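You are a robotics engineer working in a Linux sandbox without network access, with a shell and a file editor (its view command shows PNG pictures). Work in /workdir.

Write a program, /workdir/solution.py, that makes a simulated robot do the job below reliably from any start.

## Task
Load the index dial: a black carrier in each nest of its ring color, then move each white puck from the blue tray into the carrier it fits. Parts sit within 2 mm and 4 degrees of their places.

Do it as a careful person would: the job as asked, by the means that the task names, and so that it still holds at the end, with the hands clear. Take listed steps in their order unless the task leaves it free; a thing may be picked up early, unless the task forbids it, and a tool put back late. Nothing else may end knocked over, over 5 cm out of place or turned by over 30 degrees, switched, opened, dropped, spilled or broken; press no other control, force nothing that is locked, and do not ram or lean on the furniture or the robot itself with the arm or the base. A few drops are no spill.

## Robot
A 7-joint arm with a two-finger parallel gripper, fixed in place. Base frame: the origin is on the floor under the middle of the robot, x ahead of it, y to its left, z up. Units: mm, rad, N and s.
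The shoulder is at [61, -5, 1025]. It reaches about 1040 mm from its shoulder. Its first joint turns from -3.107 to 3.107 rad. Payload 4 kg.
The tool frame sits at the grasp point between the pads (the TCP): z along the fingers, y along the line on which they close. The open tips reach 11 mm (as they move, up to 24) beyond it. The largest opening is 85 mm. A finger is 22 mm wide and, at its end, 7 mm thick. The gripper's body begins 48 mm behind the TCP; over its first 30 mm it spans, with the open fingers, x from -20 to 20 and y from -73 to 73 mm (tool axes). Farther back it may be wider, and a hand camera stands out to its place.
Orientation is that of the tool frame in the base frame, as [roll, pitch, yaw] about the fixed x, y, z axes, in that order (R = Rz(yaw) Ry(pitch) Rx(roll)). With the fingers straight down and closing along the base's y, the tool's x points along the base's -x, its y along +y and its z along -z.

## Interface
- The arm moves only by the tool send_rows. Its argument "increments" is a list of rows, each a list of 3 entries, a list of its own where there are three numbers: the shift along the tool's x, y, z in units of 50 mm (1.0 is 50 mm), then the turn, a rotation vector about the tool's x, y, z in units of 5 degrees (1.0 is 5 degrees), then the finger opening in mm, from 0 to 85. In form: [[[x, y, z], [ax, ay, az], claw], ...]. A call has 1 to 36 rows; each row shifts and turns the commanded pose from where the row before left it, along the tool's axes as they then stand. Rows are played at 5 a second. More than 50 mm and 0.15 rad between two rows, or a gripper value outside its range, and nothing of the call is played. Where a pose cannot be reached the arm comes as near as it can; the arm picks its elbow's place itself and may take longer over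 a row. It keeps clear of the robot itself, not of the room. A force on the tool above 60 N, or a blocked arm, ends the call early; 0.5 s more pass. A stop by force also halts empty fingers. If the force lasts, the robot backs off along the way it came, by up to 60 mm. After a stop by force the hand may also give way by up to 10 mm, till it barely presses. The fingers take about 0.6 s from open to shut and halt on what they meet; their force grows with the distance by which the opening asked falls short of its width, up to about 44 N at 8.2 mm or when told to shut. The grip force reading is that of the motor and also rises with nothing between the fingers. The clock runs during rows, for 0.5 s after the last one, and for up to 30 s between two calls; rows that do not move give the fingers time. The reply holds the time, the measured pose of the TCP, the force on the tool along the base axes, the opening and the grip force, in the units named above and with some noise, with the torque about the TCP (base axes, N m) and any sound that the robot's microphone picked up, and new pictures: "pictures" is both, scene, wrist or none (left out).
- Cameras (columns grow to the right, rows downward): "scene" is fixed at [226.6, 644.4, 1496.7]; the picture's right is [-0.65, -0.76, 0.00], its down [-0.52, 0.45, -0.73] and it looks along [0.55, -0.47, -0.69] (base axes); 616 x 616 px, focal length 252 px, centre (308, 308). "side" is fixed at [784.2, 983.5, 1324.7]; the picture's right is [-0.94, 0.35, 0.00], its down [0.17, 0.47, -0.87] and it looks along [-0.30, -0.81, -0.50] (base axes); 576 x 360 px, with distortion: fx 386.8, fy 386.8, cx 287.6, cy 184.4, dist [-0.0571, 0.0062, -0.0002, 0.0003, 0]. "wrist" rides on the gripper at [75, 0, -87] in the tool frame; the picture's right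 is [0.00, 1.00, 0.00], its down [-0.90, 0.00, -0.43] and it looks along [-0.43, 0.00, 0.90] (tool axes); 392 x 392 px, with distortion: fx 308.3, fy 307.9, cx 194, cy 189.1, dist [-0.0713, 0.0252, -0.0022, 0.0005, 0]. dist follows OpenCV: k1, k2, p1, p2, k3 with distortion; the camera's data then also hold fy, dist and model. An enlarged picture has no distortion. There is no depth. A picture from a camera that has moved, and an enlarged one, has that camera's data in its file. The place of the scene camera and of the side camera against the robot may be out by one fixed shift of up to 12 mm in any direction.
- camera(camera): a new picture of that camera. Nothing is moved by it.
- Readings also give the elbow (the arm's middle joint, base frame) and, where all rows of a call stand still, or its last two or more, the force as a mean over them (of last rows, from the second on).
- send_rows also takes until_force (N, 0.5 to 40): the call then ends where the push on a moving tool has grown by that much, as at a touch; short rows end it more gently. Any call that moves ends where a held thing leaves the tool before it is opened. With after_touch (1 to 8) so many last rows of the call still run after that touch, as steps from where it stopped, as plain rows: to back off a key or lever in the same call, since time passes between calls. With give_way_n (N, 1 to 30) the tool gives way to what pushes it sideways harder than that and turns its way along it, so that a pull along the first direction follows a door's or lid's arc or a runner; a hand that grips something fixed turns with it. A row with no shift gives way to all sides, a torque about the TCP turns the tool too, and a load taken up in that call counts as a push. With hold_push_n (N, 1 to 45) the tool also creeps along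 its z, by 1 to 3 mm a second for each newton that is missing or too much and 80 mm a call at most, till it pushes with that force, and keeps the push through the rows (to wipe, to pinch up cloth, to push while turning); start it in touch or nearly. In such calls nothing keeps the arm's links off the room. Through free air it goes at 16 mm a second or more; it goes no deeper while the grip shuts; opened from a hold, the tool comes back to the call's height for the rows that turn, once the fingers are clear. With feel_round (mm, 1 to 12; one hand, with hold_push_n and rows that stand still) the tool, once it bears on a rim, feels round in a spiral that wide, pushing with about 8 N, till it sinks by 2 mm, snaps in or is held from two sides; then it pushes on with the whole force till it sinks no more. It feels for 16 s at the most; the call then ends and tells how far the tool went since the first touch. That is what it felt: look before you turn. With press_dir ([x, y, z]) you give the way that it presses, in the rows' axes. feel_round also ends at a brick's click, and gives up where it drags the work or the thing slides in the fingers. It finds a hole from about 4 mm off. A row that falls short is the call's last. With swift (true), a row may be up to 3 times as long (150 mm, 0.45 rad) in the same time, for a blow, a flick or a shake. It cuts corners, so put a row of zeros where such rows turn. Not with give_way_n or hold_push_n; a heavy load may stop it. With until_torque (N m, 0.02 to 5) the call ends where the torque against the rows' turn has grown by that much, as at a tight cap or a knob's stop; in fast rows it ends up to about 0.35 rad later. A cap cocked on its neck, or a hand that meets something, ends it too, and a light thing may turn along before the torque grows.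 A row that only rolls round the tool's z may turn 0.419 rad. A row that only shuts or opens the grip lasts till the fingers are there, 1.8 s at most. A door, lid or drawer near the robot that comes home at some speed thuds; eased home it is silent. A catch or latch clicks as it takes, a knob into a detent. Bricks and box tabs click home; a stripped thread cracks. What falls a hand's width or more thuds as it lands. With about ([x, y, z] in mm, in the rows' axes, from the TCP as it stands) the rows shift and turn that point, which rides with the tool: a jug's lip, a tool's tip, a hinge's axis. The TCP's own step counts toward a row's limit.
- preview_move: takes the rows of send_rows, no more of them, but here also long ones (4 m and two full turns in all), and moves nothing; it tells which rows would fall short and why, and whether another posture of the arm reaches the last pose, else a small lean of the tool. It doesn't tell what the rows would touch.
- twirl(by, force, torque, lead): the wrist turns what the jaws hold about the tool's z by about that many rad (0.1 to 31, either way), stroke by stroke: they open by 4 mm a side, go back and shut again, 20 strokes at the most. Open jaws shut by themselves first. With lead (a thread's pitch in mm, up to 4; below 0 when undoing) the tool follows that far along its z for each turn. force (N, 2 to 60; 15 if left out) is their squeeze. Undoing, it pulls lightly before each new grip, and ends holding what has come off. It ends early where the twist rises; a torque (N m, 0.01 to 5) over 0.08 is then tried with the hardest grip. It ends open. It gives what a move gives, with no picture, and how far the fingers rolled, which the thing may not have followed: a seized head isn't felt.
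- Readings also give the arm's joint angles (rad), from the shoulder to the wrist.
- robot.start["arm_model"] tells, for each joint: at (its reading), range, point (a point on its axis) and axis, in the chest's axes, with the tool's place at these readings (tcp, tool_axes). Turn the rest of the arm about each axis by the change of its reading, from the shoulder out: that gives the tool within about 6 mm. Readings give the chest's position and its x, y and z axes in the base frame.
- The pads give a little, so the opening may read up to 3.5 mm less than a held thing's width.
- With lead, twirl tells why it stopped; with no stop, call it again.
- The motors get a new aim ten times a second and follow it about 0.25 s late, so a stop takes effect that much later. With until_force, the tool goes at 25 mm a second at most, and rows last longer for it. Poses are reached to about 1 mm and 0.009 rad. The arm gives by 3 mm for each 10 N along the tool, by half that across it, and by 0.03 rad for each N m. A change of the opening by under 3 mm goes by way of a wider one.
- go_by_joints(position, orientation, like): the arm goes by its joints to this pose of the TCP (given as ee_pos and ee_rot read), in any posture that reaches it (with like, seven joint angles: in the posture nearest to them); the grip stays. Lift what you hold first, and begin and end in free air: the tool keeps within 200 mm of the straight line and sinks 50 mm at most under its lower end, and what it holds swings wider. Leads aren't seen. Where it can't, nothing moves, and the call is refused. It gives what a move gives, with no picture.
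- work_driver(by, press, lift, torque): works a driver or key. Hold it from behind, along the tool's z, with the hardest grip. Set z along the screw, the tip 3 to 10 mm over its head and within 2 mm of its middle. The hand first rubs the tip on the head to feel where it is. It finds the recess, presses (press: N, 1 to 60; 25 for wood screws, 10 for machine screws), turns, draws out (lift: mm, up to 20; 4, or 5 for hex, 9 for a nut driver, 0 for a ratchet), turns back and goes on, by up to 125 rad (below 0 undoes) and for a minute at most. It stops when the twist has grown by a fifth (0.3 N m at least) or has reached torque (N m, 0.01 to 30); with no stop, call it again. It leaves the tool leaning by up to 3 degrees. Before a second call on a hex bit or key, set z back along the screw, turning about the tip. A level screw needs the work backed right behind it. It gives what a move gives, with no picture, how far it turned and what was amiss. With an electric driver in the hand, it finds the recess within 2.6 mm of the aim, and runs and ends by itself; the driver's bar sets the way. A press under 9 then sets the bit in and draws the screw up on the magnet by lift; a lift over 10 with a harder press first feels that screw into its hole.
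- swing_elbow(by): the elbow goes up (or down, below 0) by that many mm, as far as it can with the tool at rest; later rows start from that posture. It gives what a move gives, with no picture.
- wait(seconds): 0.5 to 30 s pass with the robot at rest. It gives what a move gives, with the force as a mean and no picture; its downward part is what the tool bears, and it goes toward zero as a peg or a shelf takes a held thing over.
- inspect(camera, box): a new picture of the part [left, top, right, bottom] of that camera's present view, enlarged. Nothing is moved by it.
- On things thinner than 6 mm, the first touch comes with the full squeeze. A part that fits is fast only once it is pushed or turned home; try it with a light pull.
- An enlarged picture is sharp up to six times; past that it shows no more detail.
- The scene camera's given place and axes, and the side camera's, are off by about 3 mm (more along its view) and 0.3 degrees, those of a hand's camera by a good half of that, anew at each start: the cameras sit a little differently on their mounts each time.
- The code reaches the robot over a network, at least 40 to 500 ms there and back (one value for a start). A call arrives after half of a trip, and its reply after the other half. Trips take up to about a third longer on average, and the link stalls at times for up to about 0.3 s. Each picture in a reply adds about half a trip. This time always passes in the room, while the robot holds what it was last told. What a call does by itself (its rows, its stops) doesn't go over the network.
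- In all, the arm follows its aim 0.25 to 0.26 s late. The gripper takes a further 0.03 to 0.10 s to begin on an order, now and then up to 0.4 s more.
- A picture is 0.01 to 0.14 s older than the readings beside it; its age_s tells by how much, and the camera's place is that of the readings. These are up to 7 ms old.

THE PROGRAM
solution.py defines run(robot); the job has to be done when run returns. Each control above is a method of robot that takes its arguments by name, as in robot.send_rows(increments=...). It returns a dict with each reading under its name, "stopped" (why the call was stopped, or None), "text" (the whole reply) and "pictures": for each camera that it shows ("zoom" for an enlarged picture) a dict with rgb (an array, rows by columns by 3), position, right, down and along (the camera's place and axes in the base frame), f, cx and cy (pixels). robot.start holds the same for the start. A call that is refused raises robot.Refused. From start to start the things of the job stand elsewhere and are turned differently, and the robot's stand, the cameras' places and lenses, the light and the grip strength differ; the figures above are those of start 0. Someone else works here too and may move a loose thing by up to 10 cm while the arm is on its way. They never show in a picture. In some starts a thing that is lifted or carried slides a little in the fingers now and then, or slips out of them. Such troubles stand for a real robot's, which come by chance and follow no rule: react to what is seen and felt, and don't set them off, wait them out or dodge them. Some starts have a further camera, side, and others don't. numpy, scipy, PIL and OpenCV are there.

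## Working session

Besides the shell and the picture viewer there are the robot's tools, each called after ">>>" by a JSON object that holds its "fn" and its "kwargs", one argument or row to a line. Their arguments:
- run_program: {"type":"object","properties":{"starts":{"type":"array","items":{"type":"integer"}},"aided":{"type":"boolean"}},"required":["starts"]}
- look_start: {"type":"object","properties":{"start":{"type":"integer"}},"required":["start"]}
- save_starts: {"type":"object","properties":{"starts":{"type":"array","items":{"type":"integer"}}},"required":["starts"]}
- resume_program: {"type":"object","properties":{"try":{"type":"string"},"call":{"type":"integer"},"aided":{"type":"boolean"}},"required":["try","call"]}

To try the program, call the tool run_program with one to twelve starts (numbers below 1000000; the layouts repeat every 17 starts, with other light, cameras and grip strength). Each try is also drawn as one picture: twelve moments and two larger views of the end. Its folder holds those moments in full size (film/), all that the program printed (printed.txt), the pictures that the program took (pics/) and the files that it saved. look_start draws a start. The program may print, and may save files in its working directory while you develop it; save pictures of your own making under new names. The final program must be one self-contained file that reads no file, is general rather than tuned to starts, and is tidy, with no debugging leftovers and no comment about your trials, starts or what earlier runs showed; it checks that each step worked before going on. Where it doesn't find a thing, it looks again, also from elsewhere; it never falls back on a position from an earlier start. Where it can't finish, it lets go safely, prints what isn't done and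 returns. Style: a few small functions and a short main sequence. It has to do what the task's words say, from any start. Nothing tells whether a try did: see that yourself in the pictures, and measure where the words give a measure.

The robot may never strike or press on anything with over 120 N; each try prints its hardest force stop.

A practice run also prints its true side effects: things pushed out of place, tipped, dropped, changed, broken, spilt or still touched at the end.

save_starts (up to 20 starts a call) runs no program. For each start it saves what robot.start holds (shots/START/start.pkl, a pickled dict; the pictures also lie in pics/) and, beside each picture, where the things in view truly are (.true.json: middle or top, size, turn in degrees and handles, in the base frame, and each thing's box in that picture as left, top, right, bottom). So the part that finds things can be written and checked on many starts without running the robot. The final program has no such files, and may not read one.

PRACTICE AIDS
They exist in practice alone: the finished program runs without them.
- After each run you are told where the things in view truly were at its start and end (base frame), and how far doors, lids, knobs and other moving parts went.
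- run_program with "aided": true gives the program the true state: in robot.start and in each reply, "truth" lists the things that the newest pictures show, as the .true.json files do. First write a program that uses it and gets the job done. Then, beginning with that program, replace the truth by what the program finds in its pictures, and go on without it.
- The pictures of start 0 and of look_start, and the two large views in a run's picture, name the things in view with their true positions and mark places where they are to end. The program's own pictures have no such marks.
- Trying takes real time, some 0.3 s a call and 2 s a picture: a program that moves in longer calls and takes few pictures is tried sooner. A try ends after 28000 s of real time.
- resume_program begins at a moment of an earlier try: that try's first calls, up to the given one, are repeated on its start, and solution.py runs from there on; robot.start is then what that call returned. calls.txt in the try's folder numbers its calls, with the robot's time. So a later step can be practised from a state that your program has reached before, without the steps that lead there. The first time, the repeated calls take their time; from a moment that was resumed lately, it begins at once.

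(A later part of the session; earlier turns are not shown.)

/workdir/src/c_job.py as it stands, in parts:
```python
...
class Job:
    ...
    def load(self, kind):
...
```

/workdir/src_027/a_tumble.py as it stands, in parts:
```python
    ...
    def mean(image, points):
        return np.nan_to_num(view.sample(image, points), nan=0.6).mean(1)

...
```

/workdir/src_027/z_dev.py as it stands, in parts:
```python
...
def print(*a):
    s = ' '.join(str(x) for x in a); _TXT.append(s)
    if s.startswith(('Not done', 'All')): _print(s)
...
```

>>> {"fn": "run_program", "kwargs": {
  "starts": [76,77,78,79,80,81,82,83,84,85,86,106]
}}

```text
start 76: the program ran to its end; ended at 554 s after 342 calls; force stops 0; side effects: none; picture: runs/027_start76/film.png
truly, at the start (base frame, mm): small test carrier middle [556.0, 180.0, 804.0], turned -19.0 degrees; small test puck middle [436.0, -255.0, 808.0], turned -90.0 degrees; medium test carrier middle [615.0, 69.0, 804.0], turned -110.0 degrees; medium test puck middle [522.0, -307.0, 808.0], turned 97.0 degrees; large test carrier middle [427.0, 435.0, 804.0], turned -20.0 degrees; large test puck middle [455.0, -174.0, 808.0], turned 17.0 degrees; small test carrier middle [510.0, 334.0, 804.0], turned -89.0 degrees; small test puck middle [515.0, -181.0, 808.0], turned -90.0 degrees; medium test carrier middle [445.0, 150.0, 804.0], turned 21.0 degrees; medium test puck middle [520.0, -242.0, 808.0], turned 94.0 degrees; large test carrier middle [428.0, 253.0, 804.0], turned -89.0 degrees; large test puck middle [436.0, -329.0, 808.0], turned -90.0 degrees; ring gauge middle [705.0, 330.0, 802.0], turned -90.0 degrees
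truly, at the end (base frame, mm): small test carrier middle [505.0, -68.0, 836.0], turned -44.0 degrees; small test puck middle [505.0, -68.0, 849.0], turned -56.0 degrees; medium test carrier middle [562.0, -35.0, 836.0], turned -88.0 degrees; medium test puck middle [562.0, -36.0, 849.0], turned -170.0 degrees; large test carrier middle [562.0, 31.0, 836.0], turned -130.0 degrees; large test puck middle [561.0, 31.0, 849.0], turned 49.0 degrees; small test carrier middle [504.0, 64.0, 836.0], turned -133.0 degrees; small test puck middle [504.0, 64.0, 849.0], turned -76.0 degrees; medium test carrier middle [447.0, 31.0, 836.0], turned 44.0 degrees; medium test puck middle [448.0, 31.0, 849.0], turned -178.0 degrees; large test carrier middle [447.0, -35.0, 836.0], turned -102.0 degrees; large test puck middle [447.0, -34.0, 849.0], turned -71.0 degrees; notepad middle [715.0, -130.0, 799.0], turned -87.0 degrees; infeed tray middle [476.0, -252.0, 800.0], turned -90.0 degrees; ring gauge middle [705.0, 330.0, 802.0], turned -90.0 degrees; puck middle [873.0, 86.0, 808.0], turned -90.0 degrees
truly, parts that move: bench scale tare button slides from 0 (shut) to 2 (open) mm: -0 at the start, -0 to -0 on the way, -0 at the end; zero button slides from 0 (shut) to 4 (open) mm: -0 at the start, -0 to -0 on the way, -0 at the end; read button slides from 0 (shut) to 4 (open) mm: -0 at the start, -0 to -0 on the way, -0 at the end

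start 77: the program ran to its end; ended at 621 s after 333 calls; force stops 0; side effects: none; picture: runs/027_start77/film.png
truly, at the start (base frame, mm): small test carrier middle [710.0, 71.0, 804.0], turned -8.0 degrees; small test puck middle [570.0, -337.0, 808.0], turned -102.0 degrees; medium test carrier middle [664.0, 301.0, 804.0], turned -144.0 degrees; medium test puck middle [633.0, -426.0, 808.0], turned -102.0 degrees; large test carrier middle [558.0, 317.0, 804.0], turned 143.0 degrees; large test puck middle [585.0, -265.0, 808.0], turned -102.0 degrees; small test carrier middle [651.0, 191.0, 804.0], turned 68.0 degrees; small test puck middle [645.0, -293.0, 808.0], turned 81.0 degrees; medium test carrier middle [539.0, 48.0, 804.0], turned 154.0 degrees; medium test puck middle [649.0, -365.0, 808.0], turned 26.0 degrees; large test carrier middle [534.0, 184.0, 804.0], turned -109.0 degrees; large test puck middle [555.0, -409.0, 808.0], turned -102.0 degrees
truly, at the end (base frame, mm): small test carrier middle [604.0, -168.0, 836.0], turned -6.0 degrees; small test puck middle [605.0, -168.0, 849.0], turned -68.0 degrees; medium test carrier middle [547.0, -70.0, 836.0], turned -111.0 degrees; medium test puck middle [661.0, -136.0, 849.0], turned 40.0 degrees; large test carrier middle [662.0, -69.0, 836.0], turned 51.0 degrees; large test puck middle [662.0, -69.0, 849.0], turned -82.0 degrees; small test carrier middle [604.0, -37.0, 836.0], turned 50.0 degrees; small test puck middle [603.0, -37.0, 849.0], turned 107.0 degrees; medium test carrier middle [661.0, -135.0, 836.0], turned -151.0 degrees; medium test puck middle [548.0, -70.0, 849.0], turned 117.0 degrees; large test carrier middle [547.0, -136.0, 836.0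], turned 125.0 degrees; large test puck middle [547.0, -136.0, 849.0], turned -77.0 degrees; notepad middle [815.0, -230.0, 799.0], turned -87.0 degrees; infeed tray middle [609.0, -343.0, 800.0], turned -102.0 degrees; ring gauge middle [805.0, 230.0, 802.0], turned -90.0 degrees; puck middle [973.0, -14.0, 808.0], turned -90.0 degrees
truly, parts that move: bench scale tare button slides from 0 (shut) to 2 (open) mm: -0 at the start, -0 to -0 on the way, -0 at the end; zero button slides from 0 (shut) to 4 (open) mm: -0 at the start, -0 to -0 on the way, -0 at the end; read button slides from 0 (shut) to 4 (open) mm: -0 at the start, -0 to -0 on the way, -0 at the end

start 78: the program ran to its end; ended at 549 s after 359 calls; force stops 0; side effects: none; picture: runs/027_start78/film.png
truly, at the start (base frame, mm): small test carrier middle [609.0, 200.0, 804.0], turned 96.0 degrees; small test puck middle [575.0, -210.0, 808.0], turned -99.0 degrees; medium test carrier middle [514.0, 161.0, 804.0], turned 177.0 degrees; medium test puck middle [668.0, -285.0, 808.0], turned -105.0 degrees; large test carrier middle [643.0, 355.0, 804.0], turned -82.0 degrees; large test puck middle [586.0, -137.0, 808.0], turned -99.0 degrees; small test carrier middle [786.0, 209.0, 804.0], turned -4.0 degrees; small test puck middle [665.0, -150.0, 808.0], turned -99.0 degrees; medium test carrier middle [518.0, 314.0, 804.0], turned 144.0 degrees; medium test puck middle [654.0, -222.0, 808.0], turned -99.0 degrees; large test carrier middle [806.0, 18.0, 804.0], turned 112.0 degrees; large test puck middle [563.0, -282.0, 808.0], turned -99.0 degrees; infeed tray middle [615.0, -214.0, 800.0], turned -99.0 degrees
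truly, at the end (base frame, mm): small test carrier middle [604.0, -68.0, 836.0], turned 76.0 degrees; small test puck middle [605.0, -69.0, 849.0], turned -77.0 degrees; medium test carrier middle [662.0, -35.0, 836.0], turned -143.0 degrees; medium test puck middle [662.0, -36.0, 849.0], turned 55.0 degrees; large test carrier middle [547.0, -35.0, 836.0], turned -166.0 degrees; large test puck middle [662.0, 30.0, 849.0], turned -84.0 degrees; small test carrier middle [604.0, 64.0, 836.0], turned -21.0 degrees; small test puck middle [605.0, 65.0, 849.0], turned -85.0 degrees; medium test carrier middle [548.0, 31.0, 836.0], turned -150.0 degrees; medium test puck middle [548.0, 31.0, 849.0], turned -18.0 degrees; large test carrier middle [662.0, 31.0, 836.0], turned 44.0 degrees; large test puck middle [546.0, -35.0, 849.0], turned -70.0 degrees; infeed tray middle [615.0, -214.0, 800.0], turned -99.0 degrees; notepad middle [815.0, -130.0, 799.0], turned -87.0 degrees; puck middle [973.0, 86.0, 808.0], turned -90.0 degrees; ring gauge middle [726.0, 389.0, 802.0], turned -82.0 degrees
truly, parts that move: bench scale tare button slides from 0 (shut) to 2 (open) mm: -0 at the start, -0 to -0 on the way, -0 at the end; zero button slides from 0 (shut) to 4 (open) mm: -0 at the start, -0 to -0 on the way, -0 at the end; read button slides from 0 (shut) to 4 (open) mm: -0 at the start, -0 to -0 on the way, -0 at the end

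start 79: the program ran to its end; ended at 527 s after 346 calls; force stops 0; side effects: none; picture: runs/027_start79/film.png
truly, at the start (base frame, mm): small test carrier middle [453.0, 479.0, 804.0], turned 74.0 degrees; small test puck middle [495.0, -202.0, 808.0], turned -89.0 degrees; medium test carrier middle [530.0, 212.0, 804.0], turned 50.0 degrees; medium test puck middle [577.0, -274.0, 808.0], turned -89.0 degrees; large test carrier middle [663.0, 368.0, 804.0], turned 49.0 degrees; large test puck middle [494.0, -129.0, 808.0], turned -89.0 degrees; small test carrier middle [569.0, 335.0, 804.0], turned -99.0 degrees; small test puck middle [574.0, -127.0, 808.0], turned -89.0 degrees; medium test carrier middle [583.0, 527.0, 804.0], turned -73.0 degrees; medium test puck middle [575.0, -201.0, 808.0], turned -89.0 degrees; large test carrier middle [477.0, 310.0, 804.0], turned -97.0 degrees; large test puck middle [497.0, -276.0, 808.0], turned -89.0 degrees
truly, at the end (base frame, mm): small test carrier middle [554.0, 113.0, 836.0], turned 46.0 degrees; small test puck middle [554.0, -19.0, 849.0], turned -63.0 degrees; medium test carrier middle [612.0, 15.0, 836.0], turned 70.0 degrees; medium test puck middle [612.0, 15.0, 849.0], turned 44.0 degrees; large test carrier middle [612.0, 80.0, 836.0], turned -12.0 degrees; large test puck middle [611.0, 80.0, 849.0], turned -80.0 degrees; small test carrier middle [554.0, -19.0, 836.0], turned -132.0 degrees; small test puck middle [554.0, 113.0, 849.0], turned -76.0 degrees; medium test carrier middle [497.0, 80.0, 836.0], turned -51.0 degrees; medium test puck middle [498.0, 80.0, 849.0], turned -8.0 degrees; large test carrier middle [497.0, 15.0, 836.0], turned 166.0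 degrees; large test puck middle [497.0, 15.0, 849.0], turned -72.0 degrees; notepad middle [765.0, -80.0, 799.0], turned -87.0 degrees; infeed tray middle [535.0, -199.0, 800.0], turned -89.0 degrees; ring gauge middle [757.0, 371.0, 802.0], turned -84.0 degrees; puck middle [923.0, 136.0, 808.0], turned -90.0 degrees
truly, parts that move: zero button slides from 0 (shut) to 4 (open) mm: -0 at the start, -0 to -0 on the way, -0 at the end; read button slides from 0 (shut) to 4 (open) mm: -0 at the start, -0 to -0 on the way, -0 at the end

start 80: the program ran to its end; ended at 592 s after 343 calls; force stops 0; side effects: none; picture: runs/027_start80/film.png
truly, at the start (base frame, mm): small test carrier middle [436.0, 468.0, 804.0], turned -158.0 degrees; small test puck middle [455.0, -221.0, 808.0], turned -75.0 degrees; medium test carrier middle [418.0, 195.0, 804.0], turned 8.0 degrees; medium test puck middle [567.0, -259.0, 808.0], turned -25.0 degrees; large test carrier middle [659.0, 259.0, 804.0], turned 38.0 degrees; large test puck middle [436.0, -150.0, 808.0], turned -75.0 degrees; small test carrier middle [581.0, 448.0, 804.0], turned -29.0 degrees; small test puck middle [514.0, -130.0, 808.0], turned -75.0 degrees; medium test carrier middle [530.0, 241.0, 804.0], turned 32.0 degrees; medium test puck middle [532.0, -201.0, 808.0], turned -75.0 degrees; large test carrier middle [711.0, 68.0, 804.0], turned -43.0 degrees; large test puck middle [473.0, -293.0, 808.0], turned -75.0 degrees
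truly, at the end (base frame, mm): small test carrier middle [504.0, 113.0, 836.0], turned 158.0 degrees; small test puck middle [504.0, -19.0, 849.0], turned -47.0 degrees; medium test carrier middle [447.0, 82.0, 836.0], turned 115.0 degrees; medium test puck middle [561.0, 16.0, 849.0], turned 24.0 degrees; large test carrier middle [561.0, 81.0, 836.0], turned -46.0 degrees; large test puck middle [562.0, 81.0, 849.0], turned -76.0 degrees; small test carrier middle [504.0, -18.0, 836.0], turned -70.0 degrees; small test puck middle [505.0, 114.0, 849.0], turned -57.0 degrees; medium test carrier middle [561.0, 16.0, 836.0], turned 58.0 degrees; medium test puck middle [448.0, 82.0, 849.0], turned 8.0 degrees; large test carrier middle [446.0, 15.0, 836.0], turned -109.0 degrees; large test puck middle [447.0, 16.0, 849.0], turned -70.0 degrees; notepad middle [715.0, -80.0, 799.0], turned -87.0 degrees; infeed tray middle [493.0, -209.0, 800.0], turned -75.0 degrees; ring gauge middle [705.0, 380.0, 802.0], turned -90.0 degrees; puck middle [873.0, 136.0, 808.0], turned -90.0 degrees
truly, parts that move: bench scale tare button slides from 0 (shut) to 2 (open) mm: -0 at the start, -0 to -0 on the way, -0 at the end; zero button slides from 0 (shut) to 4 (open) mm: -0 at the start, -0 to -0 on the way, -0 at the end; read button slides from 0 (shut) to 4 (open) mm: -0 at the start, -0 to -0 on the way, -0 at the end

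start 81: the program ran to its end; ended at 678 s after 351 calls; force stops 0; side effects: none; picture: runs/027_start81/film.png
truly, at the start (base frame, mm): small test carrier middle [631.0, 81.0, 804.0], turned 147.0 degrees; small test puck middle [621.0, -263.0, 808.0], turned -77.0 degrees; medium test carrier middle [745.0, 91.0, 804.0], turned -149.0 degrees; medium test puck middle [715.0, -318.0, 808.0], turned -77.0 degrees; large test carrier middle [570.0, 303.0, 804.0], turned 22.0 degrees; large test puck middle [605.0, -192.0, 808.0], turned -77.0 degrees; small test carrier middle [730.0, 274.0, 804.0], turned -1.0 degrees; small test puck middle [695.0, -165.0, 808.0], turned 32.0 degrees; medium test carrier middle [609.0, 208.0, 804.0], turned 168.0 degrees; medium test puck middle [699.0, -246.0, 808.0], turned -77.0 degrees; large test carrier middle [659.0, 402.0, 804.0], turned -46.0 degrees; large test puck middle [637.0, -335.0, 808.0], turned -77.0 degrees
truly, at the end (base frame, mm): small test carrier middle [654.0, -118.0, 836.0], turned -138.0 degrees; small test puck middle [655.0, -118.0, 849.0], turned -53.0 degrees; medium test carrier middle [711.0, -85.0, 836.0], turned -97.0 degrees; medium test puck middle [711.0, -85.0, 849.0], turned 47.0 degrees; large test carrier middle [597.0, -86.0, 836.0], turned -46.0 degrees; large test puck middle [712.0, -19.0, 849.0], turned -88.0 degrees; small test carrier middle [654.0, 13.0, 836.0], turned -30.0 degrees; small test puck middle [655.0, 13.0, 849.0], turned 92.0 degrees; medium test carrier middle [597.0, -18.0, 836.0], turned -152.0 degrees; medium test puck middle [597.0, -19.0, 849.0], turned 4.0 degrees; large test carrier middle [711.0, -19.0, 836.0], turned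 -141.0 degrees; large test puck middle [597.0, -85.0, 849.0], turned -113.0 degrees; infeed tray middle [659.0, -252.0, 800.0], turned -77.0 degrees; notepad middle [865.0, -180.0, 799.0], turned -87.0 degrees; ring gauge middle [855.0, 280.0, 802.0], turned -90.0 degrees; puck middle [1023.0, 36.0, 808.0], turned -90.0 degrees
truly, parts that move: bench scale tare button slides from 0 (shut) to 2 (open) mm: -0 at the start, -0 to -0 on the way, -0 at the end; zero button slides from 0 (shut) to 4 (open) mm: -0 at the start, -0 to -0 on the way, -0 at the end; read button slides from 0 (shut) to 4 (open) mm: -0 at the start, -0 to -0 on the way, -0 at the end

start 82: the program ran to its end; ended at 633 s after 342 calls; force stops 0; side effects: none; picture: runs/027_start82/film.png
truly, at the start (base frame, mm): small test carrier middle [429.0, 79.0, 804.0], turned 8.0 degrees; small test puck middle [426.0, -317.0, 808.0], turned -86.0 degrees; medium test carrier middle [347.0, 155.0, 804.0], turned 11.0 degrees; medium test puck middle [511.0, -384.0, 808.0], turned -86.0 degrees; large test carrier middle [581.0, 44.0, 804.0], turned 21.0 degrees; large test puck middle [402.0, -242.0, 808.0], turned -144.0 degrees; small test carrier middle [516.0, 326.0, 804.0], turned 26.0 degrees; small test puck middle [514.0, -220.0, 808.0], turned 5.0 degrees; medium test carrier middle [567.0, 136.0, 804.0], turned 95.0 degrees; medium test puck middle [483.0, -292.0, 808.0], turned 9.0 degrees; large test carrier middle [454.0, 167.0, 804.0], turned -161.0 degrees; large test puck middle [431.0, -390.0, 808.0], turned -86.0 degrees; infeed tray middle [465.0, -312.0, 800.0], turned -86.0 degrees; rubber stamp middle [670.0, -360.0, 834.0], turned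 -90.0 degrees; notepad middle [665.0, -180.0, 799.0], turned -87.0 degrees
truly, at the end (base frame, mm): small test carrier middle [455.0, -118.0, 836.0], turned 85.0 degrees; small test puck middle [455.0, -118.0, 849.0], turned -44.0 degrees; medium test carrier middle [396.0, -18.0, 836.0], turned 15.0 degrees; medium test puck middle [511.0, -85.0, 849.0], turned 37.0 degrees; large test carrier middle [397.0, -85.0, 836.0], turned -103.0 degrees; large test puck middle [511.0, -20.0, 849.0], turned 147.0 degrees; small test carrier middle [453.0, 14.0, 836.0], turned 36.0 degrees; small test puck middle [453.0, 15.0, 849.0], turned 83.0 degrees; medium test carrier middle [511.0, -85.0, 836.0], turned 73.0 degrees; medium test puck middle [396.0, -18.0, 849.0], turned 104.0 degrees; large test carrier middle [511.0, -19.0, 836.0], turned 101.0 degrees; large test puck middle [396.0, -85.0, 849.0], turned -69.0 degrees; notepad middle [665.0, -180.0, 799.0], turned -87.0 degrees; infeed tray middle [465.0, -312.0, 800.0], turned -86.0 degrees; ring gauge middle [655.0, 280.0, 802.0], turned -90.0 degrees; puck middle [823.0, 36.0, 808.0], turned -90.0 degrees
truly, parts that move: bench scale tare button slides from 0 (shut) to 2 (open) mm: -0 at the start, -0 to -0 on the way, -0 at the end; zero button slides from 0 (shut) to 4 (open) mm: -0 at the start, -0 to -0 on the way, -0 at the end; read button slides from 0 (shut) to 4 (open) mm: -0 at the start, -0 to -0 on the way, -0 at the end

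start 83: the program ran to its end; ended at 568 s after 338 calls; force stops 0; side effects: none; picture: runs/027_start83/film.png
truly, at the start (base frame, mm): small test carrier middle [529.0, 436.0, 804.0], turned -77.0 degrees; small test puck middle [533.0, -262.0, 808.0], turned -5.0 degrees; medium test carrier middle [504.0, 134.0, 804.0], turned -53.0 degrees; medium test puck middle [614.0, -346.0, 808.0], turned -68.0 degrees; large test carrier middle [527.0, 344.0, 804.0], turned -19.0 degrees; large test puck middle [557.0, -186.0, 808.0], turned -131.0 degrees; small test carrier middle [624.0, 419.0, 804.0], turned -124.0 degrees; small test puck middle [638.0, -183.0, 808.0], turned 38.0 degrees; medium test carrier middle [688.0, 148.0, 804.0], turned -125.0 degrees; medium test puck middle [640.0, -271.0, 808.0], turned -103.0 degrees; large test carrier middle [659.0, 253.0, 804.0], turned -127.0 degrees; large test puck middle [546.0, -325.0, 808.0], turned -103.0 degrees
truly, at the end (base frame, mm): small test carrier middle [603.0, 64.0, 836.0], turned -105.0 degrees; small test puck middle [605.0, -67.0, 849.0], turned 99.0 degrees; medium test carrier middle [547.0, 31.0, 836.0], turned -18.0 degrees; medium test puck middle [661.0, -36.0, 849.0], turned 92.0 degrees; large test carrier middle [662.0, 31.0, 836.0], turned -131.0 degrees; large test puck middle [662.0, 31.0, 849.0], turned -88.0 degrees; small test carrier middle [604.0, -68.0, 836.0], turned -154.0 degrees; small test puck middle [604.0, 65.0, 849.0], turned 137.0 degrees; medium test carrier middle [661.0, -35.0, 836.0], turned -155.0 degrees; medium test puck middle [546.0, 31.0, 849.0], turned -11.0 degrees; large test carrier middle [546.0, -35.0, 836.0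], turned 90.0 degrees; large test puck middle [547.0, -35.0, 849.0], turned -54.0 degrees; notepad middle [815.0, -130.0, 799.0], turned -87.0 degrees; infeed tray middle [601.0, -260.0, 800.0], turned -103.0 degrees; ring gauge middle [805.0, 330.0, 802.0], turned -90.0 degrees; puck middle [973.0, 86.0, 808.0], turned -90.0 degrees
truly, parts that move: zero button slides from 0 (shut) to 4 (open) mm: -0 at the start, -0 to -0 on the way, -0 at the end; read button slides from 0 (shut) to 4 (open) mm: -0 at the start, -0 to -0 on the way, -0 at the end

start 84: the program ran to its end; ended at 625 s after 360 calls; force stops 0; side effects: none; picture: runs/027_start84/film.png
truly, at the start (base frame, mm): small test carrier middle [495.0, 360.0, 804.0], turned 37.0 degrees; small test puck middle [571.0, -217.0, 808.0], turned -80.0 degrees; medium test carrier middle [525.0, 116.0, 804.0], turned 138.0 degrees; medium test puck middle [662.0, -276.0, 808.0], turned -80.0 degrees; large test carrier middle [594.0, 436.0, 804.0], turned -171.0 degrees; large test puck middle [559.0, -144.0, 808.0], turned -80.0 degrees; small test carrier middle [666.0, 298.0, 804.0], turned 137.0 degrees; small test puck middle [653.0, -136.0, 808.0], turned -17.0 degrees; medium test carrier middle [761.0, 35.0, 804.0], turned 70.0 degrees; medium test puck middle [626.0, -201.0, 808.0], turned -82.0 degrees; large test carrier middle [573.0, 251.0, 804.0], turned -97.0 degrees; large test puck middle [570.0, -301.0, 808.0], turned 29.0 degrees; infeed tray middle [610.0, -208.0, 800.0], turned -80.0 degrees
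truly, at the end (base frame, mm): small test carrier middle [604.0, 63.0, 836.0], turned 28.0 degrees; small test puck middle [604.0, -69.0, 849.0], turned -57.0 degrees; medium test carrier middle [548.0, 31.0, 836.0], turned -123.0 degrees; medium test puck middle [661.0, -35.0, 849.0], turned 42.0 degrees; large test carrier middle [662.0, 31.0, 836.0], turned 91.0 degrees; large test puck middle [662.0, 31.0, 849.0], turned -87.0 degrees; small test carrier middle [605.0, -68.0, 836.0], turned 111.0 degrees; small test puck middle [604.0, 63.0, 849.0], turned -4.0 degrees; medium test carrier middle [662.0, -35.0, 836.0], turned 141.0 degrees; medium test puck middle [547.0, 30.0, 849.0], turned -17.0 degrees; large test carrier middle [548.0, -35.0, 836.0], turned 177.0 degrees; large test puck middle [547.0, -36.0, 849.0], turned -37.0 degrees; infeed tray middle [610.0, -208.0, 800.0], turned -80.0 degrees; notepad middle [815.0, -130.0, 799.0], turned -87.0 degrees; ring gauge middle [805.0, 330.0, 802.0], turned -90.0 degrees; puck middle [973.0, 86.0, 808.0], turned -90.0 degrees
truly, parts that move: bench scale tare button slides from 0 (shut) to 2 (open) mm: -0 at the start, -0 to -0 on the way, -0 at the end; zero button slides from 0 (shut) to 4 (open) mm: -0 at the start, -0 to -0 on the way, -0 at the end; read button slides from 0 (shut) to 4 (open) mm: -0 at the start, -0 to -0 on the way, -0 at the end

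start 85: the program ran to its end; ended at 539 s after 351 calls; force stops 0; side effects: none; picture: runs/027_start85/film.png
truly, at the start (base frame, mm): small test carrier middle [571.0, 419.0, 804.0], turned 148.0 degrees; small test puck middle [509.0, -141.0, 808.0], turned -94.0 degrees; medium test carrier middle [750.0, 284.0, 804.0], turned 113.0 degrees; medium test puck middle [584.0, -219.0, 808.0], turned -94.0 degrees; large test carrier middle [449.0, 515.0, 804.0], turned 103.0 degrees; large test puck middle [514.0, -68.0, 808.0], turned -94.0 degrees; small test carrier middle [632.0, 553.0, 804.0], turned 24.0 degrees; small test puck middle [579.0, -81.0, 808.0], turned -74.0 degrees; medium test carrier middle [485.0, 231.0, 804.0], turned 92.0 degrees; medium test puck middle [589.0, -146.0, 808.0], turned -94.0 degrees; large test carrier middle [577.0, 310.0, 804.0], turned -3.0 degrees; large test puck middle [504.0, -214.0, 808.0], turned -94.0 degrees; infeed tray middle [549.0, -141.0, 800.0], turned -94.0 degrees; rubber stamp middle [770.0, -210.0, 834.0], turned -90.0 degrees; notepad middle [765.0, -30.0, 799.0], turned -87.0 degrees
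truly, at the end (base frame, mm): small test carrier middle [555.0, 32.0, 836.0], turned 129.0 degrees; small test puck middle [555.0, 32.0, 849.0], turned -76.0 degrees; medium test carrier middle [497.0, 131.0, 836.0], turned 99.0 degrees; medium test puck middle [611.0, 64.0, 849.0], turned 34.0 degrees; large test carrier middle [611.0, 131.0, 836.0], turned 27.0 degrees; large test puck middle [612.0, 131.0, 849.0], turned -77.0 degrees; small test carrier middle [554.0, 164.0, 836.0], turned -20.0 degrees; small test puck middle [553.0, 164.0, 849.0], turned -64.0 degrees; medium test carrier middle [611.0, 65.0, 836.0], turned -154.0 degrees; medium test puck middle [497.0, 132.0, 849.0], turned -25.0 degrees; large test carrier middle [497.0, 64.0, 836.0], turned -79.0 degrees; large test puck middle [497.0, 64.0, 849.0], turned -75.0 degrees; infeed tray middle [549.0, -141.0, 800.0], turned -94.0 degrees; notepad middle [765.0, -30.0, 799.0], turned -87.0 degrees; rubber stamp middle [770.0, -210.0, 834.0], turned -90.0 degrees; bench scale tare button middle [904.0, -65.0, 814.0], slid to -0.0 (shut 0.0, open 2.0)
truly, parts that move: bench scale tare button slides from 0 (shut) to 2 (open) mm: -0 at the start, -0 to -0 on the way, -0 at the end; zero button slides from 0 (shut) to 4 (open) mm: -0 at the start, -0 to -0 on the way, -0 at the end; read button slides from 0 (shut) to 4 (open) mm: -0 at the start, -0 to -0 on the way, -0 at the end

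start 86: the program ran to its end; ended at 503 s after 333 calls; force stops 0; side effects: none; picture: runs/027_start86/film.png
truly, at the start (base frame, mm): small test carrier middle [670.0, 27.0, 804.0], turned -125.0 degrees; small test puck middle [488.0, -339.0, 808.0], turned -92.0 degrees; medium test carrier middle [541.0, 96.0, 804.0], turned 44.0 degrees; medium test puck middle [551.0, -407.0, 808.0], turned 16.0 degrees; large test carrier middle [515.0, 206.0, 804.0], turned -78.0 degrees; large test puck middle [502.0, -264.0, 808.0], turned 121.0 degrees; small test carrier middle [540.0, 331.0, 804.0], turned -67.0 degrees; small test puck middle [570.0, -268.0, 808.0], turned -92.0 degrees; medium test carrier middle [615.0, 202.0, 804.0], turned -139.0 degrees; medium test puck middle [568.0, -341.0, 808.0], turned -92.0 degrees; large test carrier middle [444.0, 27.0, 804.0], turned -167.0 degrees; large test puck middle [486.0, -412.0, 808.0], turned -92.0 degrees; infeed tray middle [528.0, -338.0, 800.0], turned -92.0 degrees
truly, at the end (base frame, mm): small test carrier middle [554.0, -167.0, 836.0], turned 159.0 degrees; small test puck middle [555.0, -167.0, 849.0], turned -53.0 degrees; medium test carrier middle [611.0, -135.0, 836.0], turned 100.0 degrees; medium test puck middle [612.0, -135.0, 849.0], turned 93.0 degrees; large test carrier middle [497.0, -136.0, 836.0], turned 131.0 degrees; large test puck middle [612.0, -69.0, 849.0], turned 144.0 degrees; small test carrier middle [554.0, -36.0, 836.0], turned -79.0 degrees; small test puck middle [554.0, -35.0, 849.0], turned -64.0 degrees; medium test carrier middle [497.0, -68.0, 836.0], turned -160.0 degrees; medium test puck middle [496.0, -68.0, 849.0],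 turned 3.0 degrees; large test carrier middle [612.0, -69.0, 836.0], turned 129.0 degrees; large test puck middle [497.0, -135.0, 849.0], turned -63.0 degrees; notepad middle [765.0, -230.0, 799.0], turned -87.0 degrees; infeed tray middle [528.0, -338.0, 800.0], turned -92.0 degrees; ring gauge middle [755.0, 230.0, 802.0], turned -90.0 degrees; puck middle [923.0, -14.0, 808.0], turned -90.0 degrees
truly, parts that move: zero button slides from 0 (shut) to 4 (open) mm: -0 at the start, -0 to -0 on the way, -0 at the end; read button slides from 0 (shut) to 4 (open) mm: -0 at the start, -0 to -0 on the way, -0 at the end

start 106: the program ran to its end; ended at 629 s after 371 calls; force stops 0; side effects: none; picture: runs/027_start106/film.png
truly, at the start (base frame, mm): small test carrier middle [589.0, 80.0, 804.0], turned -59.0 degrees; small test puck middle [646.0, -229.0, 808.0], turned -173.0 degrees; medium test carrier middle [748.0, 408.0, 804.0], turned -23.0 degrees; medium test puck middle [701.0, -313.0, 808.0], turned -90.0 degrees; large test carrier middle [647.0, 302.0, 804.0], turned 87.0 degrees; large test puck middle [620.0, -167.0, 808.0], turned -90.0 degrees; small test carrier middle [696.0, 74.0, 804.0], turned 168.0 degrees; small test puck middle [700.0, -166.0, 808.0], turned -90.0 degrees; medium test carrier middle [599.0, 199.0, 804.0], turned -167.0 degrees; medium test puck middle [701.0, -240.0, 808.0], turned -90.0 degrees; large test carrier middle [689.0, 216.0, 804.0], turned 13.0 degrees; large test puck middle [608.0, -300.0, 808.0], turned 77.0 degrees
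truly, at the end (base frame, mm): small test carrier middle [654.0, 13.0, 836.0], turned -80.0 degrees; small test puck middle [654.0, -118.0, 849.0], turned -151.0 degrees; medium test carrier middle [598.0, -19.0, 836.0], turned 7.0 degrees; medium test puck middle [711.0, -85.0, 849.0], turned 41.0 degrees; large test carrier middle [711.0, -20.0, 836.0], turned 0.0 degrees; large test puck middle [712.0, -19.0, 849.0], turned 143.0 degrees; small test carrier middle [654.0, -119.0, 836.0], turned 94.0 degrees; small test puck middle [655.0, 13.0, 849.0], turned -38.0 degrees; medium test carrier middle [711.0, -86.0, 836.0], turned -127.0 degrees; medium test puck middle [598.0, -19.0, 849.0], turned -10.0 degrees; large test carrier middle [597.0, -85.0, 836.0], turned -6.0 degrees; large test puck middle [597.0, -85.0, 849.0], turned 23.0 degrees; infeed tray middle [660.0, -238.0, 800.0], turned -90.0 degrees; notepad middle [865.0, -180.0, 799.0], turned -87.0 degrees; ring gauge middle [855.0, 280.0, 802.0], turned -90.0 degrees; puck middle [1023.0, 36.0, 808.0], turned -90.0 degrees
truly, parts that move: emergency stop knob slides from 0 (shut) to 8 (open) mm: 0 at the start, 0 to 0 on the way, 0 at the end
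```

```bash
cd /workdir && ls runs/027_start76 && for d in runs/027_*; do echo "$d printed: $(cat $d/printed.txt | head -c 200)"; done; python3 - <<'E'
import glob,json,os,re
for d in sorted(glob.glob('runs/027_*')):
    n=0
    for f in sorted(glob.glob(d+'/pics/*.json')):
        j=json.load(open(f))
        if 'zoom' in f and 280<j.get('f',0)<305: n+=1
    print(d,'wide zooms',n)
E
head -5 runs/027_start76/calls.txt | cut -c1-250; cat summ.py | head -40
```

```text
calls.txt
film
film.png
pics
printed.txt
solution.py
runs/027_start106 printed: 
runs/027_start76 printed: 
runs/027_start77 printed: 
runs/027_start78 printed: 
runs/027_start79 printed: 
runs/027_start80 printed: 
runs/027_start81 printed: 
runs/027_start82 printed: 
runs/027_start83 printed: 
runs/027_start84 printed: 
runs/027_start85 printed: 
runs/027_start86 printed: 
runs/027_start106 wide zooms 0
runs/027_start76 wide zooms 0
runs/027_start77 wide zooms 0
runs/027_start78 wide zooms 0
runs/027_start79 wide zooms 0
runs/027_start80 wide zooms 0
runs/027_start81 wide zooms 0
runs/027_start82 wide zooms 0
runs/027_start83 wide zooms 0
runs/027_start84 wide zooms 3
runs/027_start85 wide zooms 0
runs/027_start86 wide zooms 0
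1 0.9 s send_rows
2 8.8 s go_by_joints
3 11.3 s send_rows
4 11.5 s camera
5 16.0 s send_rows
import pickle,json,glob,sys
import numpy as np
from PIL import Image
for i in range(17):
    s=pickle.load(open(f'shots/{i}/start.pkl','rb'))
    print('==',i,s['ee_pos'],s['ee_rot'],s['chest position'],list(s['pictures']), s['joint angles'])
    for c,p in s['pictures'].items(): print('   ',c,p['position'],p['along'],p['f'],p['rgb'].shape,p.get('dist'))
    th={}
    for f in glob.glob(f'shots/{i}/pics/*.true.json'):
        for t in json.load(open(f))['things']:
            th[(t['name'],tuple(t['centre']))]=t
    for k,t in sorted(th.items()): print('      ',t['name'],t['centre'],t['size'],t['yaw'],t['foot_top_z'])
```

View /workdir/runs/027_start106/film.png

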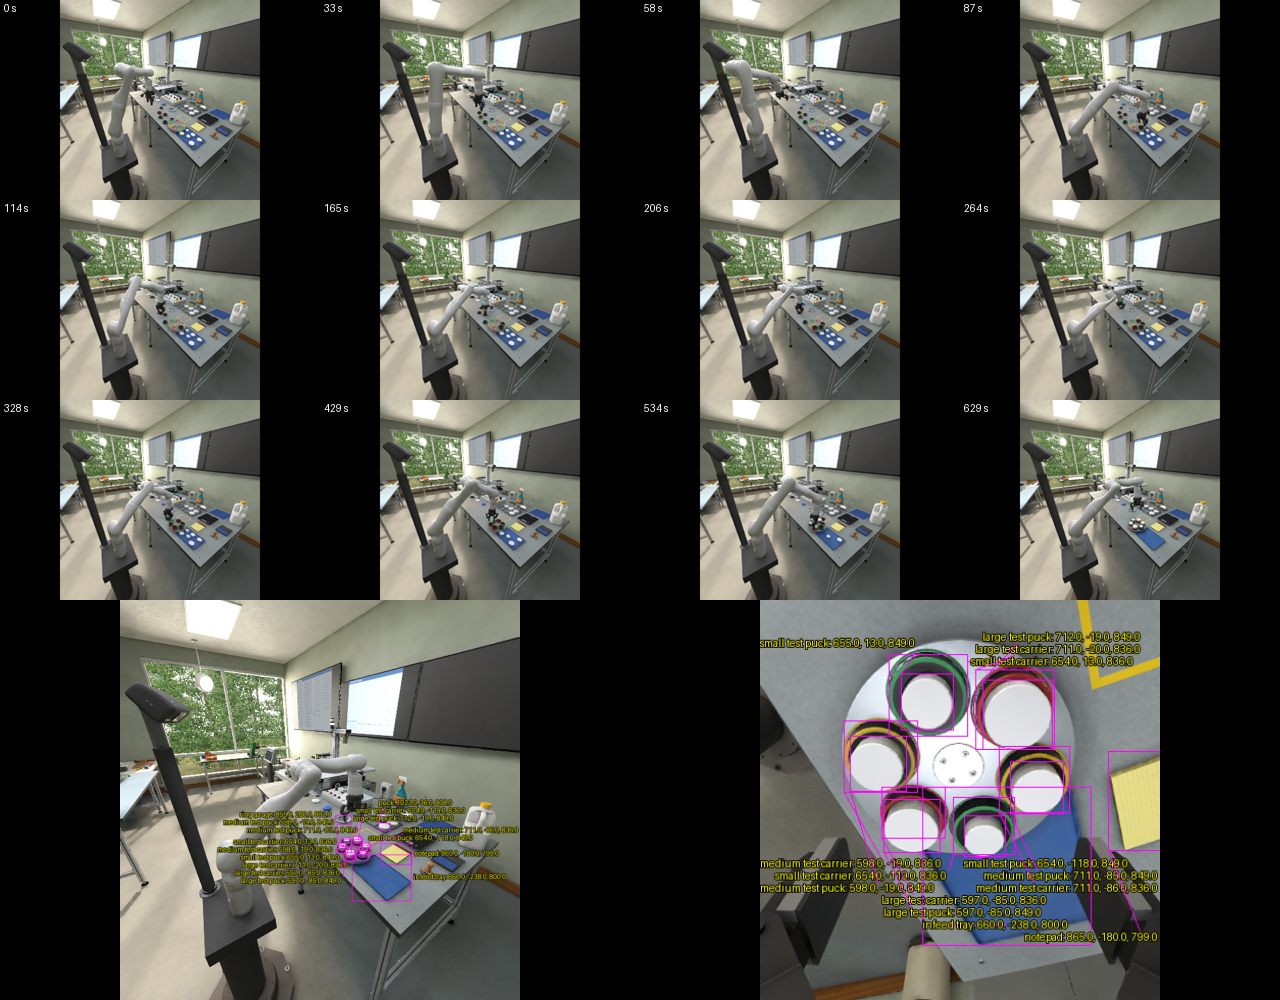

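```bash
cd /workdir && python3 - <<'E'
import numpy as np
# order: S carrier, S puck, M c, M p, L c, L p, twice
D={76:"505 -68 505 -68 562 -35 562 -36 562 31 561 31 504 64 504 64 447 31 448 31 447 -35 447 -34",
77:"604 -168 605 -168 547 -70 661 -136 662 -69 662 -69 604 -37 603 -37 661 -135 548 -70 547 -136 547 -136",
78:"604 -68 605 -69 662 -35 662 -36 547 -35 662 30 604 64 605 65 548 31 548 31 662 31 546 -35",
79:"554 113 554 -19 612 15 612 15 612 80 611 80 554 -19 554 113 497 80 498 80 497 15 497 15",
80:"504 113 504 -19 447 82 561 16 561 81 562 81 504 -18 505 114 561 16 448 82 446 15 447 16",
81:"654 -118 655 -118 711 -85 711 -85 597 -86 712 -19 654 13 655 13 597 -18 597 -19 711 -19 597 -85",
82:"455 -118 455 -118 396 -18 511 -85 397 -85 511 -20 453 14 453 15 511 -85 396 -18 511 -19 396 -85",
83:"603 64 605 -67 547 31 661 -36 662 31 662 31 604 -68 604 65 661 -35 546 31 546 -35 547 -35",
84:"604 63 604 -69 548 31 661 -35 662 31 662 31 605 -68 604 63 662 -35 547 30 548 -35 547 -36",
85:"555 32 555 32 497 131 611 64 611 131 612 131 554 164 553 164 611 65 497 132 497 64 497 64",
86:"554 -167 555 -167 611 -135 612 -135 497 -136 612 -69 554 -36 554 -35 497 -68 496 -68 612 -69 497 -135",
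106:"654 13 654 -118 598 -19 711 -85 711 -20 712 -19 654 -119 655 13 711 -86 598 -19 597 -85 597 -85"}
ang={0:(90,-90),1:(-30,150),2:(30,-150)}
for k,s in D.items():
    p=np.array(s.split(),float).reshape(2,3,2,2)
    c=np.array([np.round((p[...,0].mean()-4.3)/50)*50+4.3,np.round((p[...,1].mean()+2.2)/50)*50-2.2])
    ec=ep=epn=0;used=set()
    for h in range(2):
        for z in range(3):
            N=[c+66*np.array([np.cos(np.radians(a)),np.sin(np.radians(a))]) for a in ang[z]]
            d=[np.linalg.norm(p[h,z,0]-n) for n in N]; ec=max(ec,min(d)); used.add((z,'c',int(np.argmin(d))))
            d=[np.linalg.norm(p[h,z,1]-p[g,z,0]) for g in range(2)]; ep=max(ep,min(d)); used.add((z,'p',int(np.argmin(d))))
            epn=max(epn,min(np.linalg.norm(p[h,z,1]-n) for n in N))
    print(k,'carrier-nest %.1f  puck-carrier %.1f  puck-nest %.1f'%(ec,ep,epn),len(used))
E
python3 - <<'E'
import glob,json
d='/workdir/runs/027_start84'
fs=sorted(glob.glob(d+'/pics/*.json'))
for i,f in enumerate(fs):
    j=json.load(open(f))
    if 'zoom' in f and 280<j.get('f',0)<305: print(i,f)
print(len(fs))
E
cat mont.py | head -20; grep -vE "send_rows|camera|inspect" runs/027_start84/calls.txt | head
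```

```text
76 carrier-nest 0.7  puck-carrier 1.0  puck-nest 1.2 12
77 carrier-nest 0.9  puck-carrier 1.0  puck-nest 1.5 12
78 carrier-nest 0.9  puck-carrier 1.4  puck-nest 1.4 12
79 carrier-nest 1.0  puck-carrier 1.0  puck-nest 1.2 12
80 carrier-nest 1.3  puck-carrier 1.4  puck-nest 1.5 12
81 carrier-nest 1.2  puck-carrier 1.0  puck-nest 1.1 12
82 carrier-nest 1.7  puck-carrier 1.0  puck-nest 1.8 12
83 carrier-nest 1.3  puck-carrier 1.4  puck-nest 1.4 12
84 carrier-nest 0.9  puck-carrier 1.4  puck-nest 0.9 12
85 carrier-nest 0.8  puck-carrier 1.0  puck-nest 1.3 12
86 carrier-nest 1.2  puck-carrier 1.0  puck-nest 1.7 12
106 carrier-nest 0.9  puck-carrier 1.4  puck-nest 1.1 12
25 /workdir/runs/027_start84/pics/088_zoom.json
26 /workdir/runs/027_start84/pics/090_zoom.json
27 /workdir/runs/027_start84/pics/093_zoom.json
118
import pickle,cv2,numpy as np
ims=[]
for i in range(17):
    s=pickle.load(open(f'shots/{i}/start.pkl','rb'))
    im=s['pictures']['scene']['rgb'].copy()
    im=cv2.resize(im,(616,616))
    cv2.putText(im,str(i),(10,30),0,1,(255,255,0),2)
    ims.append(im)
for k in range(3):
    g=ims[6*k:6*k+6]
    while len(g)<6:g.append(np.zeros_like(ims[0]))
    cv2.imwrite(f'my/scenes{k}.png',np.vstack([np.hstack(g[:3]),np.hstack(g[3:])])[...,::-1])
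1 7.5 s go_by_joints
11 28.3 s go_by_joints
53 101.8 s go_by_joints
192 343.7 s go_by_joints
255 449.5 s go_by_joints
352 610.4 s go_by_joints
```

```bash
cd /workdir && python3 - <<'E'
import glob,cv2,numpy as np,os
d='runs/027_start84'
fs=sorted(glob.glob(d+'/pics/*.png')+glob.glob(d+'/pics/*.jpg'))
ims=[]
for f in fs[17:37]:
    im=cv2.resize(cv2.imread(f),(300,300)); cv2.putText(im,os.path.basename(f)[:-4],(5,20),0,0.6,(0,255,255),2); ims.append(im)
cv2.imwrite('my/rec84.png',np.vstack([np.hstack(ims[i:i+5]) for i in range(0,20,5)]))
E
for s in 78 106; do python3 - $s <<'E'
import glob,sys,os
d='/workdir/runs/027_start'+sys.argv[1]
print(sys.argv[1],' '.join(os.path.basename(f)[:5].replace('_','') for f in sorted(glob.glob(d+'/pics/*.json'))))
E
done
```

```text
78 000s 000s 000w 004w 007w 009w 012w 017w 020w 022w 025w 027w 030w 032w 034w 037w 039z 045z 050z 061z 064z 066z 072w 074z 080z 085z 092z 095z 097z 100w 102z 106z 111z 119z 121z 123z 126w 128z 134z 138z 148z 151z 153z 155w 158z 163z 168z 177z 180z 182z 185w 187w 190w 192w 194w 196w 198w 200w 203w 205z 208z 212z 221z 223z 226z 228z 230z 232z 234w 236w 239w 241w 243w 245z 247z 252z 261z 263z 266z 268w 270z 273z 277z 286z 288z 290z 292w 295z 299z 303z 313z 315z 317z 321w 324z 327z 331z 340z 343z 345z 347w 349z 352z 357z 365z 367z 369z 371w 373z 379z 383z 389z 391z 393z 398z 400z 402z
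106 000s 000s 000w 004w 007w 009w 012w 014w 019w 022w 024w 027w 029w 032w 034w 036w 039w 042z 048z 054z 062z 065z 067z 070w 072z 077z 082z 089z 092z 094z 099w 101z 105z 109z 119z 121z 123z 126w 128z 132z 137z 145z 147z 149z 153w 155w 157w 159w 161w 163w 166w 168w 170w 172z 176z 180z 191z 194z 196z 198w 200z 203z 206w 208w 210z 215z 220z 228z 231z 233z 235z 237z 239z 241w 244w 246w 248w 250w 252z 254z 260z 269z 272z 274z 276w 278z 281z 286z 292z 294z 296z 298w 301z 304z 312w 314z 318z 322z 331z 333z 336z 338w 340z 345z 349z 356z 358z 360z 362w 364z 368z 373z 381z 383z 385z 387w 389z 392z 397z 403z 405z 407z 409z 411z 413z
```

View /workdir/my/rec84.png

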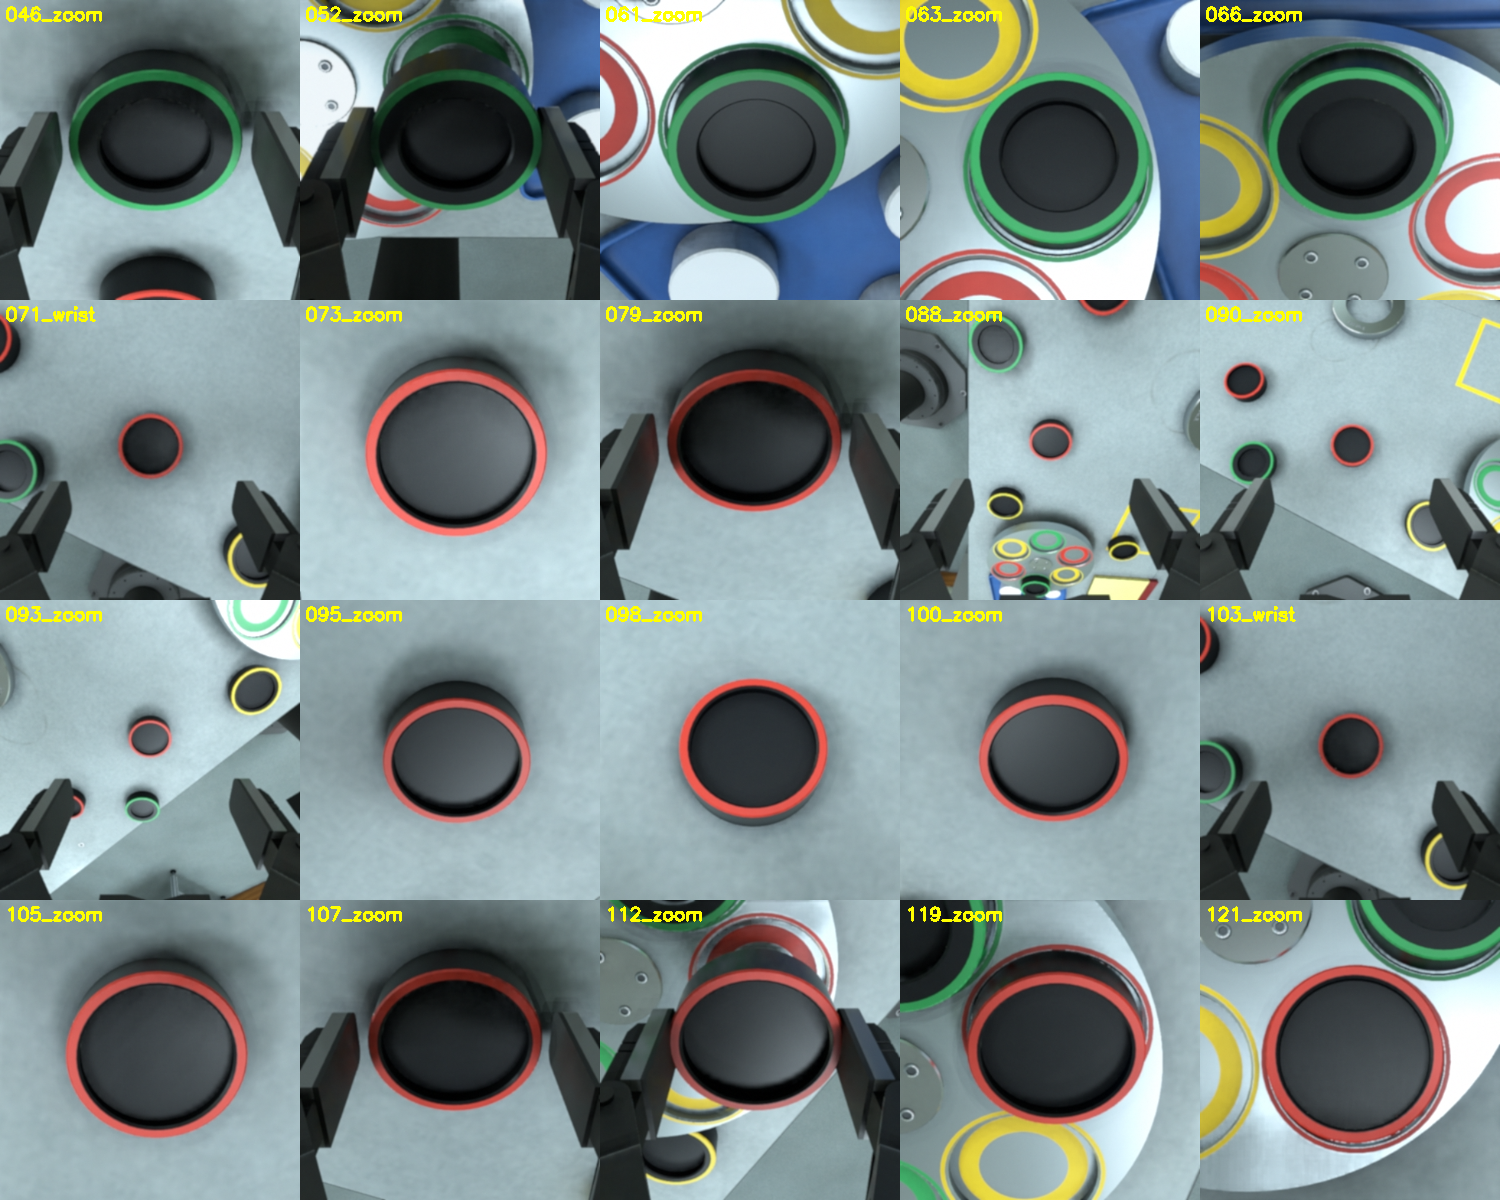

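```bash
cd /workdir && python3 - <<'E'
import glob,os,re,cv2,numpy as np
rows=[]
for d in sorted(glob.glob('runs/027_*')):
    fs=sorted(f for f in glob.glob(d+'/pics/*') if not f.endswith('.json'))[3:]
    s=''.join(os.path.basename(f)[4] for f in fs)
    odd=[(m.start(),len(m.group())-1) for m in re.finditer('wz+',s) if len(m.group())-1 not in (6,9)]
    print(d,[(os.path.basename(fs[i])[:3],n) for i,n in odd])
    for i,n in odd:
        if n<6:
            r=[]
            for f in fs[i:i+5]:
                im=cv2.resize(cv2.imread(f),(200,200)); cv2.putText(im,d[13:]+' '+os.path.basename(f)[:5],(3,15),0,0.5,(0,255,255),2); r.append(im)
            rows.append(np.hstack(r))
if len(rows)%2: rows.append(np.zeros_like(rows[0]))
cv2.imwrite('my/odd27.png',np.vstack([np.hstack(rows[i:i+2]) for i in range(0,len(rows),2)]))
E
```

```text
runs/027_start106 [('198', 2), ('298', 2)]
runs/027_start76 [('046', 2)]
runs/027_start77 []
runs/027_start78 []
runs/027_start79 []
runs/027_start80 []
runs/027_start81 [('336', 2)]
runs/027_start82 [('129', 1)]
runs/027_start83 [('065', 1)]
runs/027_start84 [('071', 8)]
runs/027_start85 []
runs/027_start86 []
```

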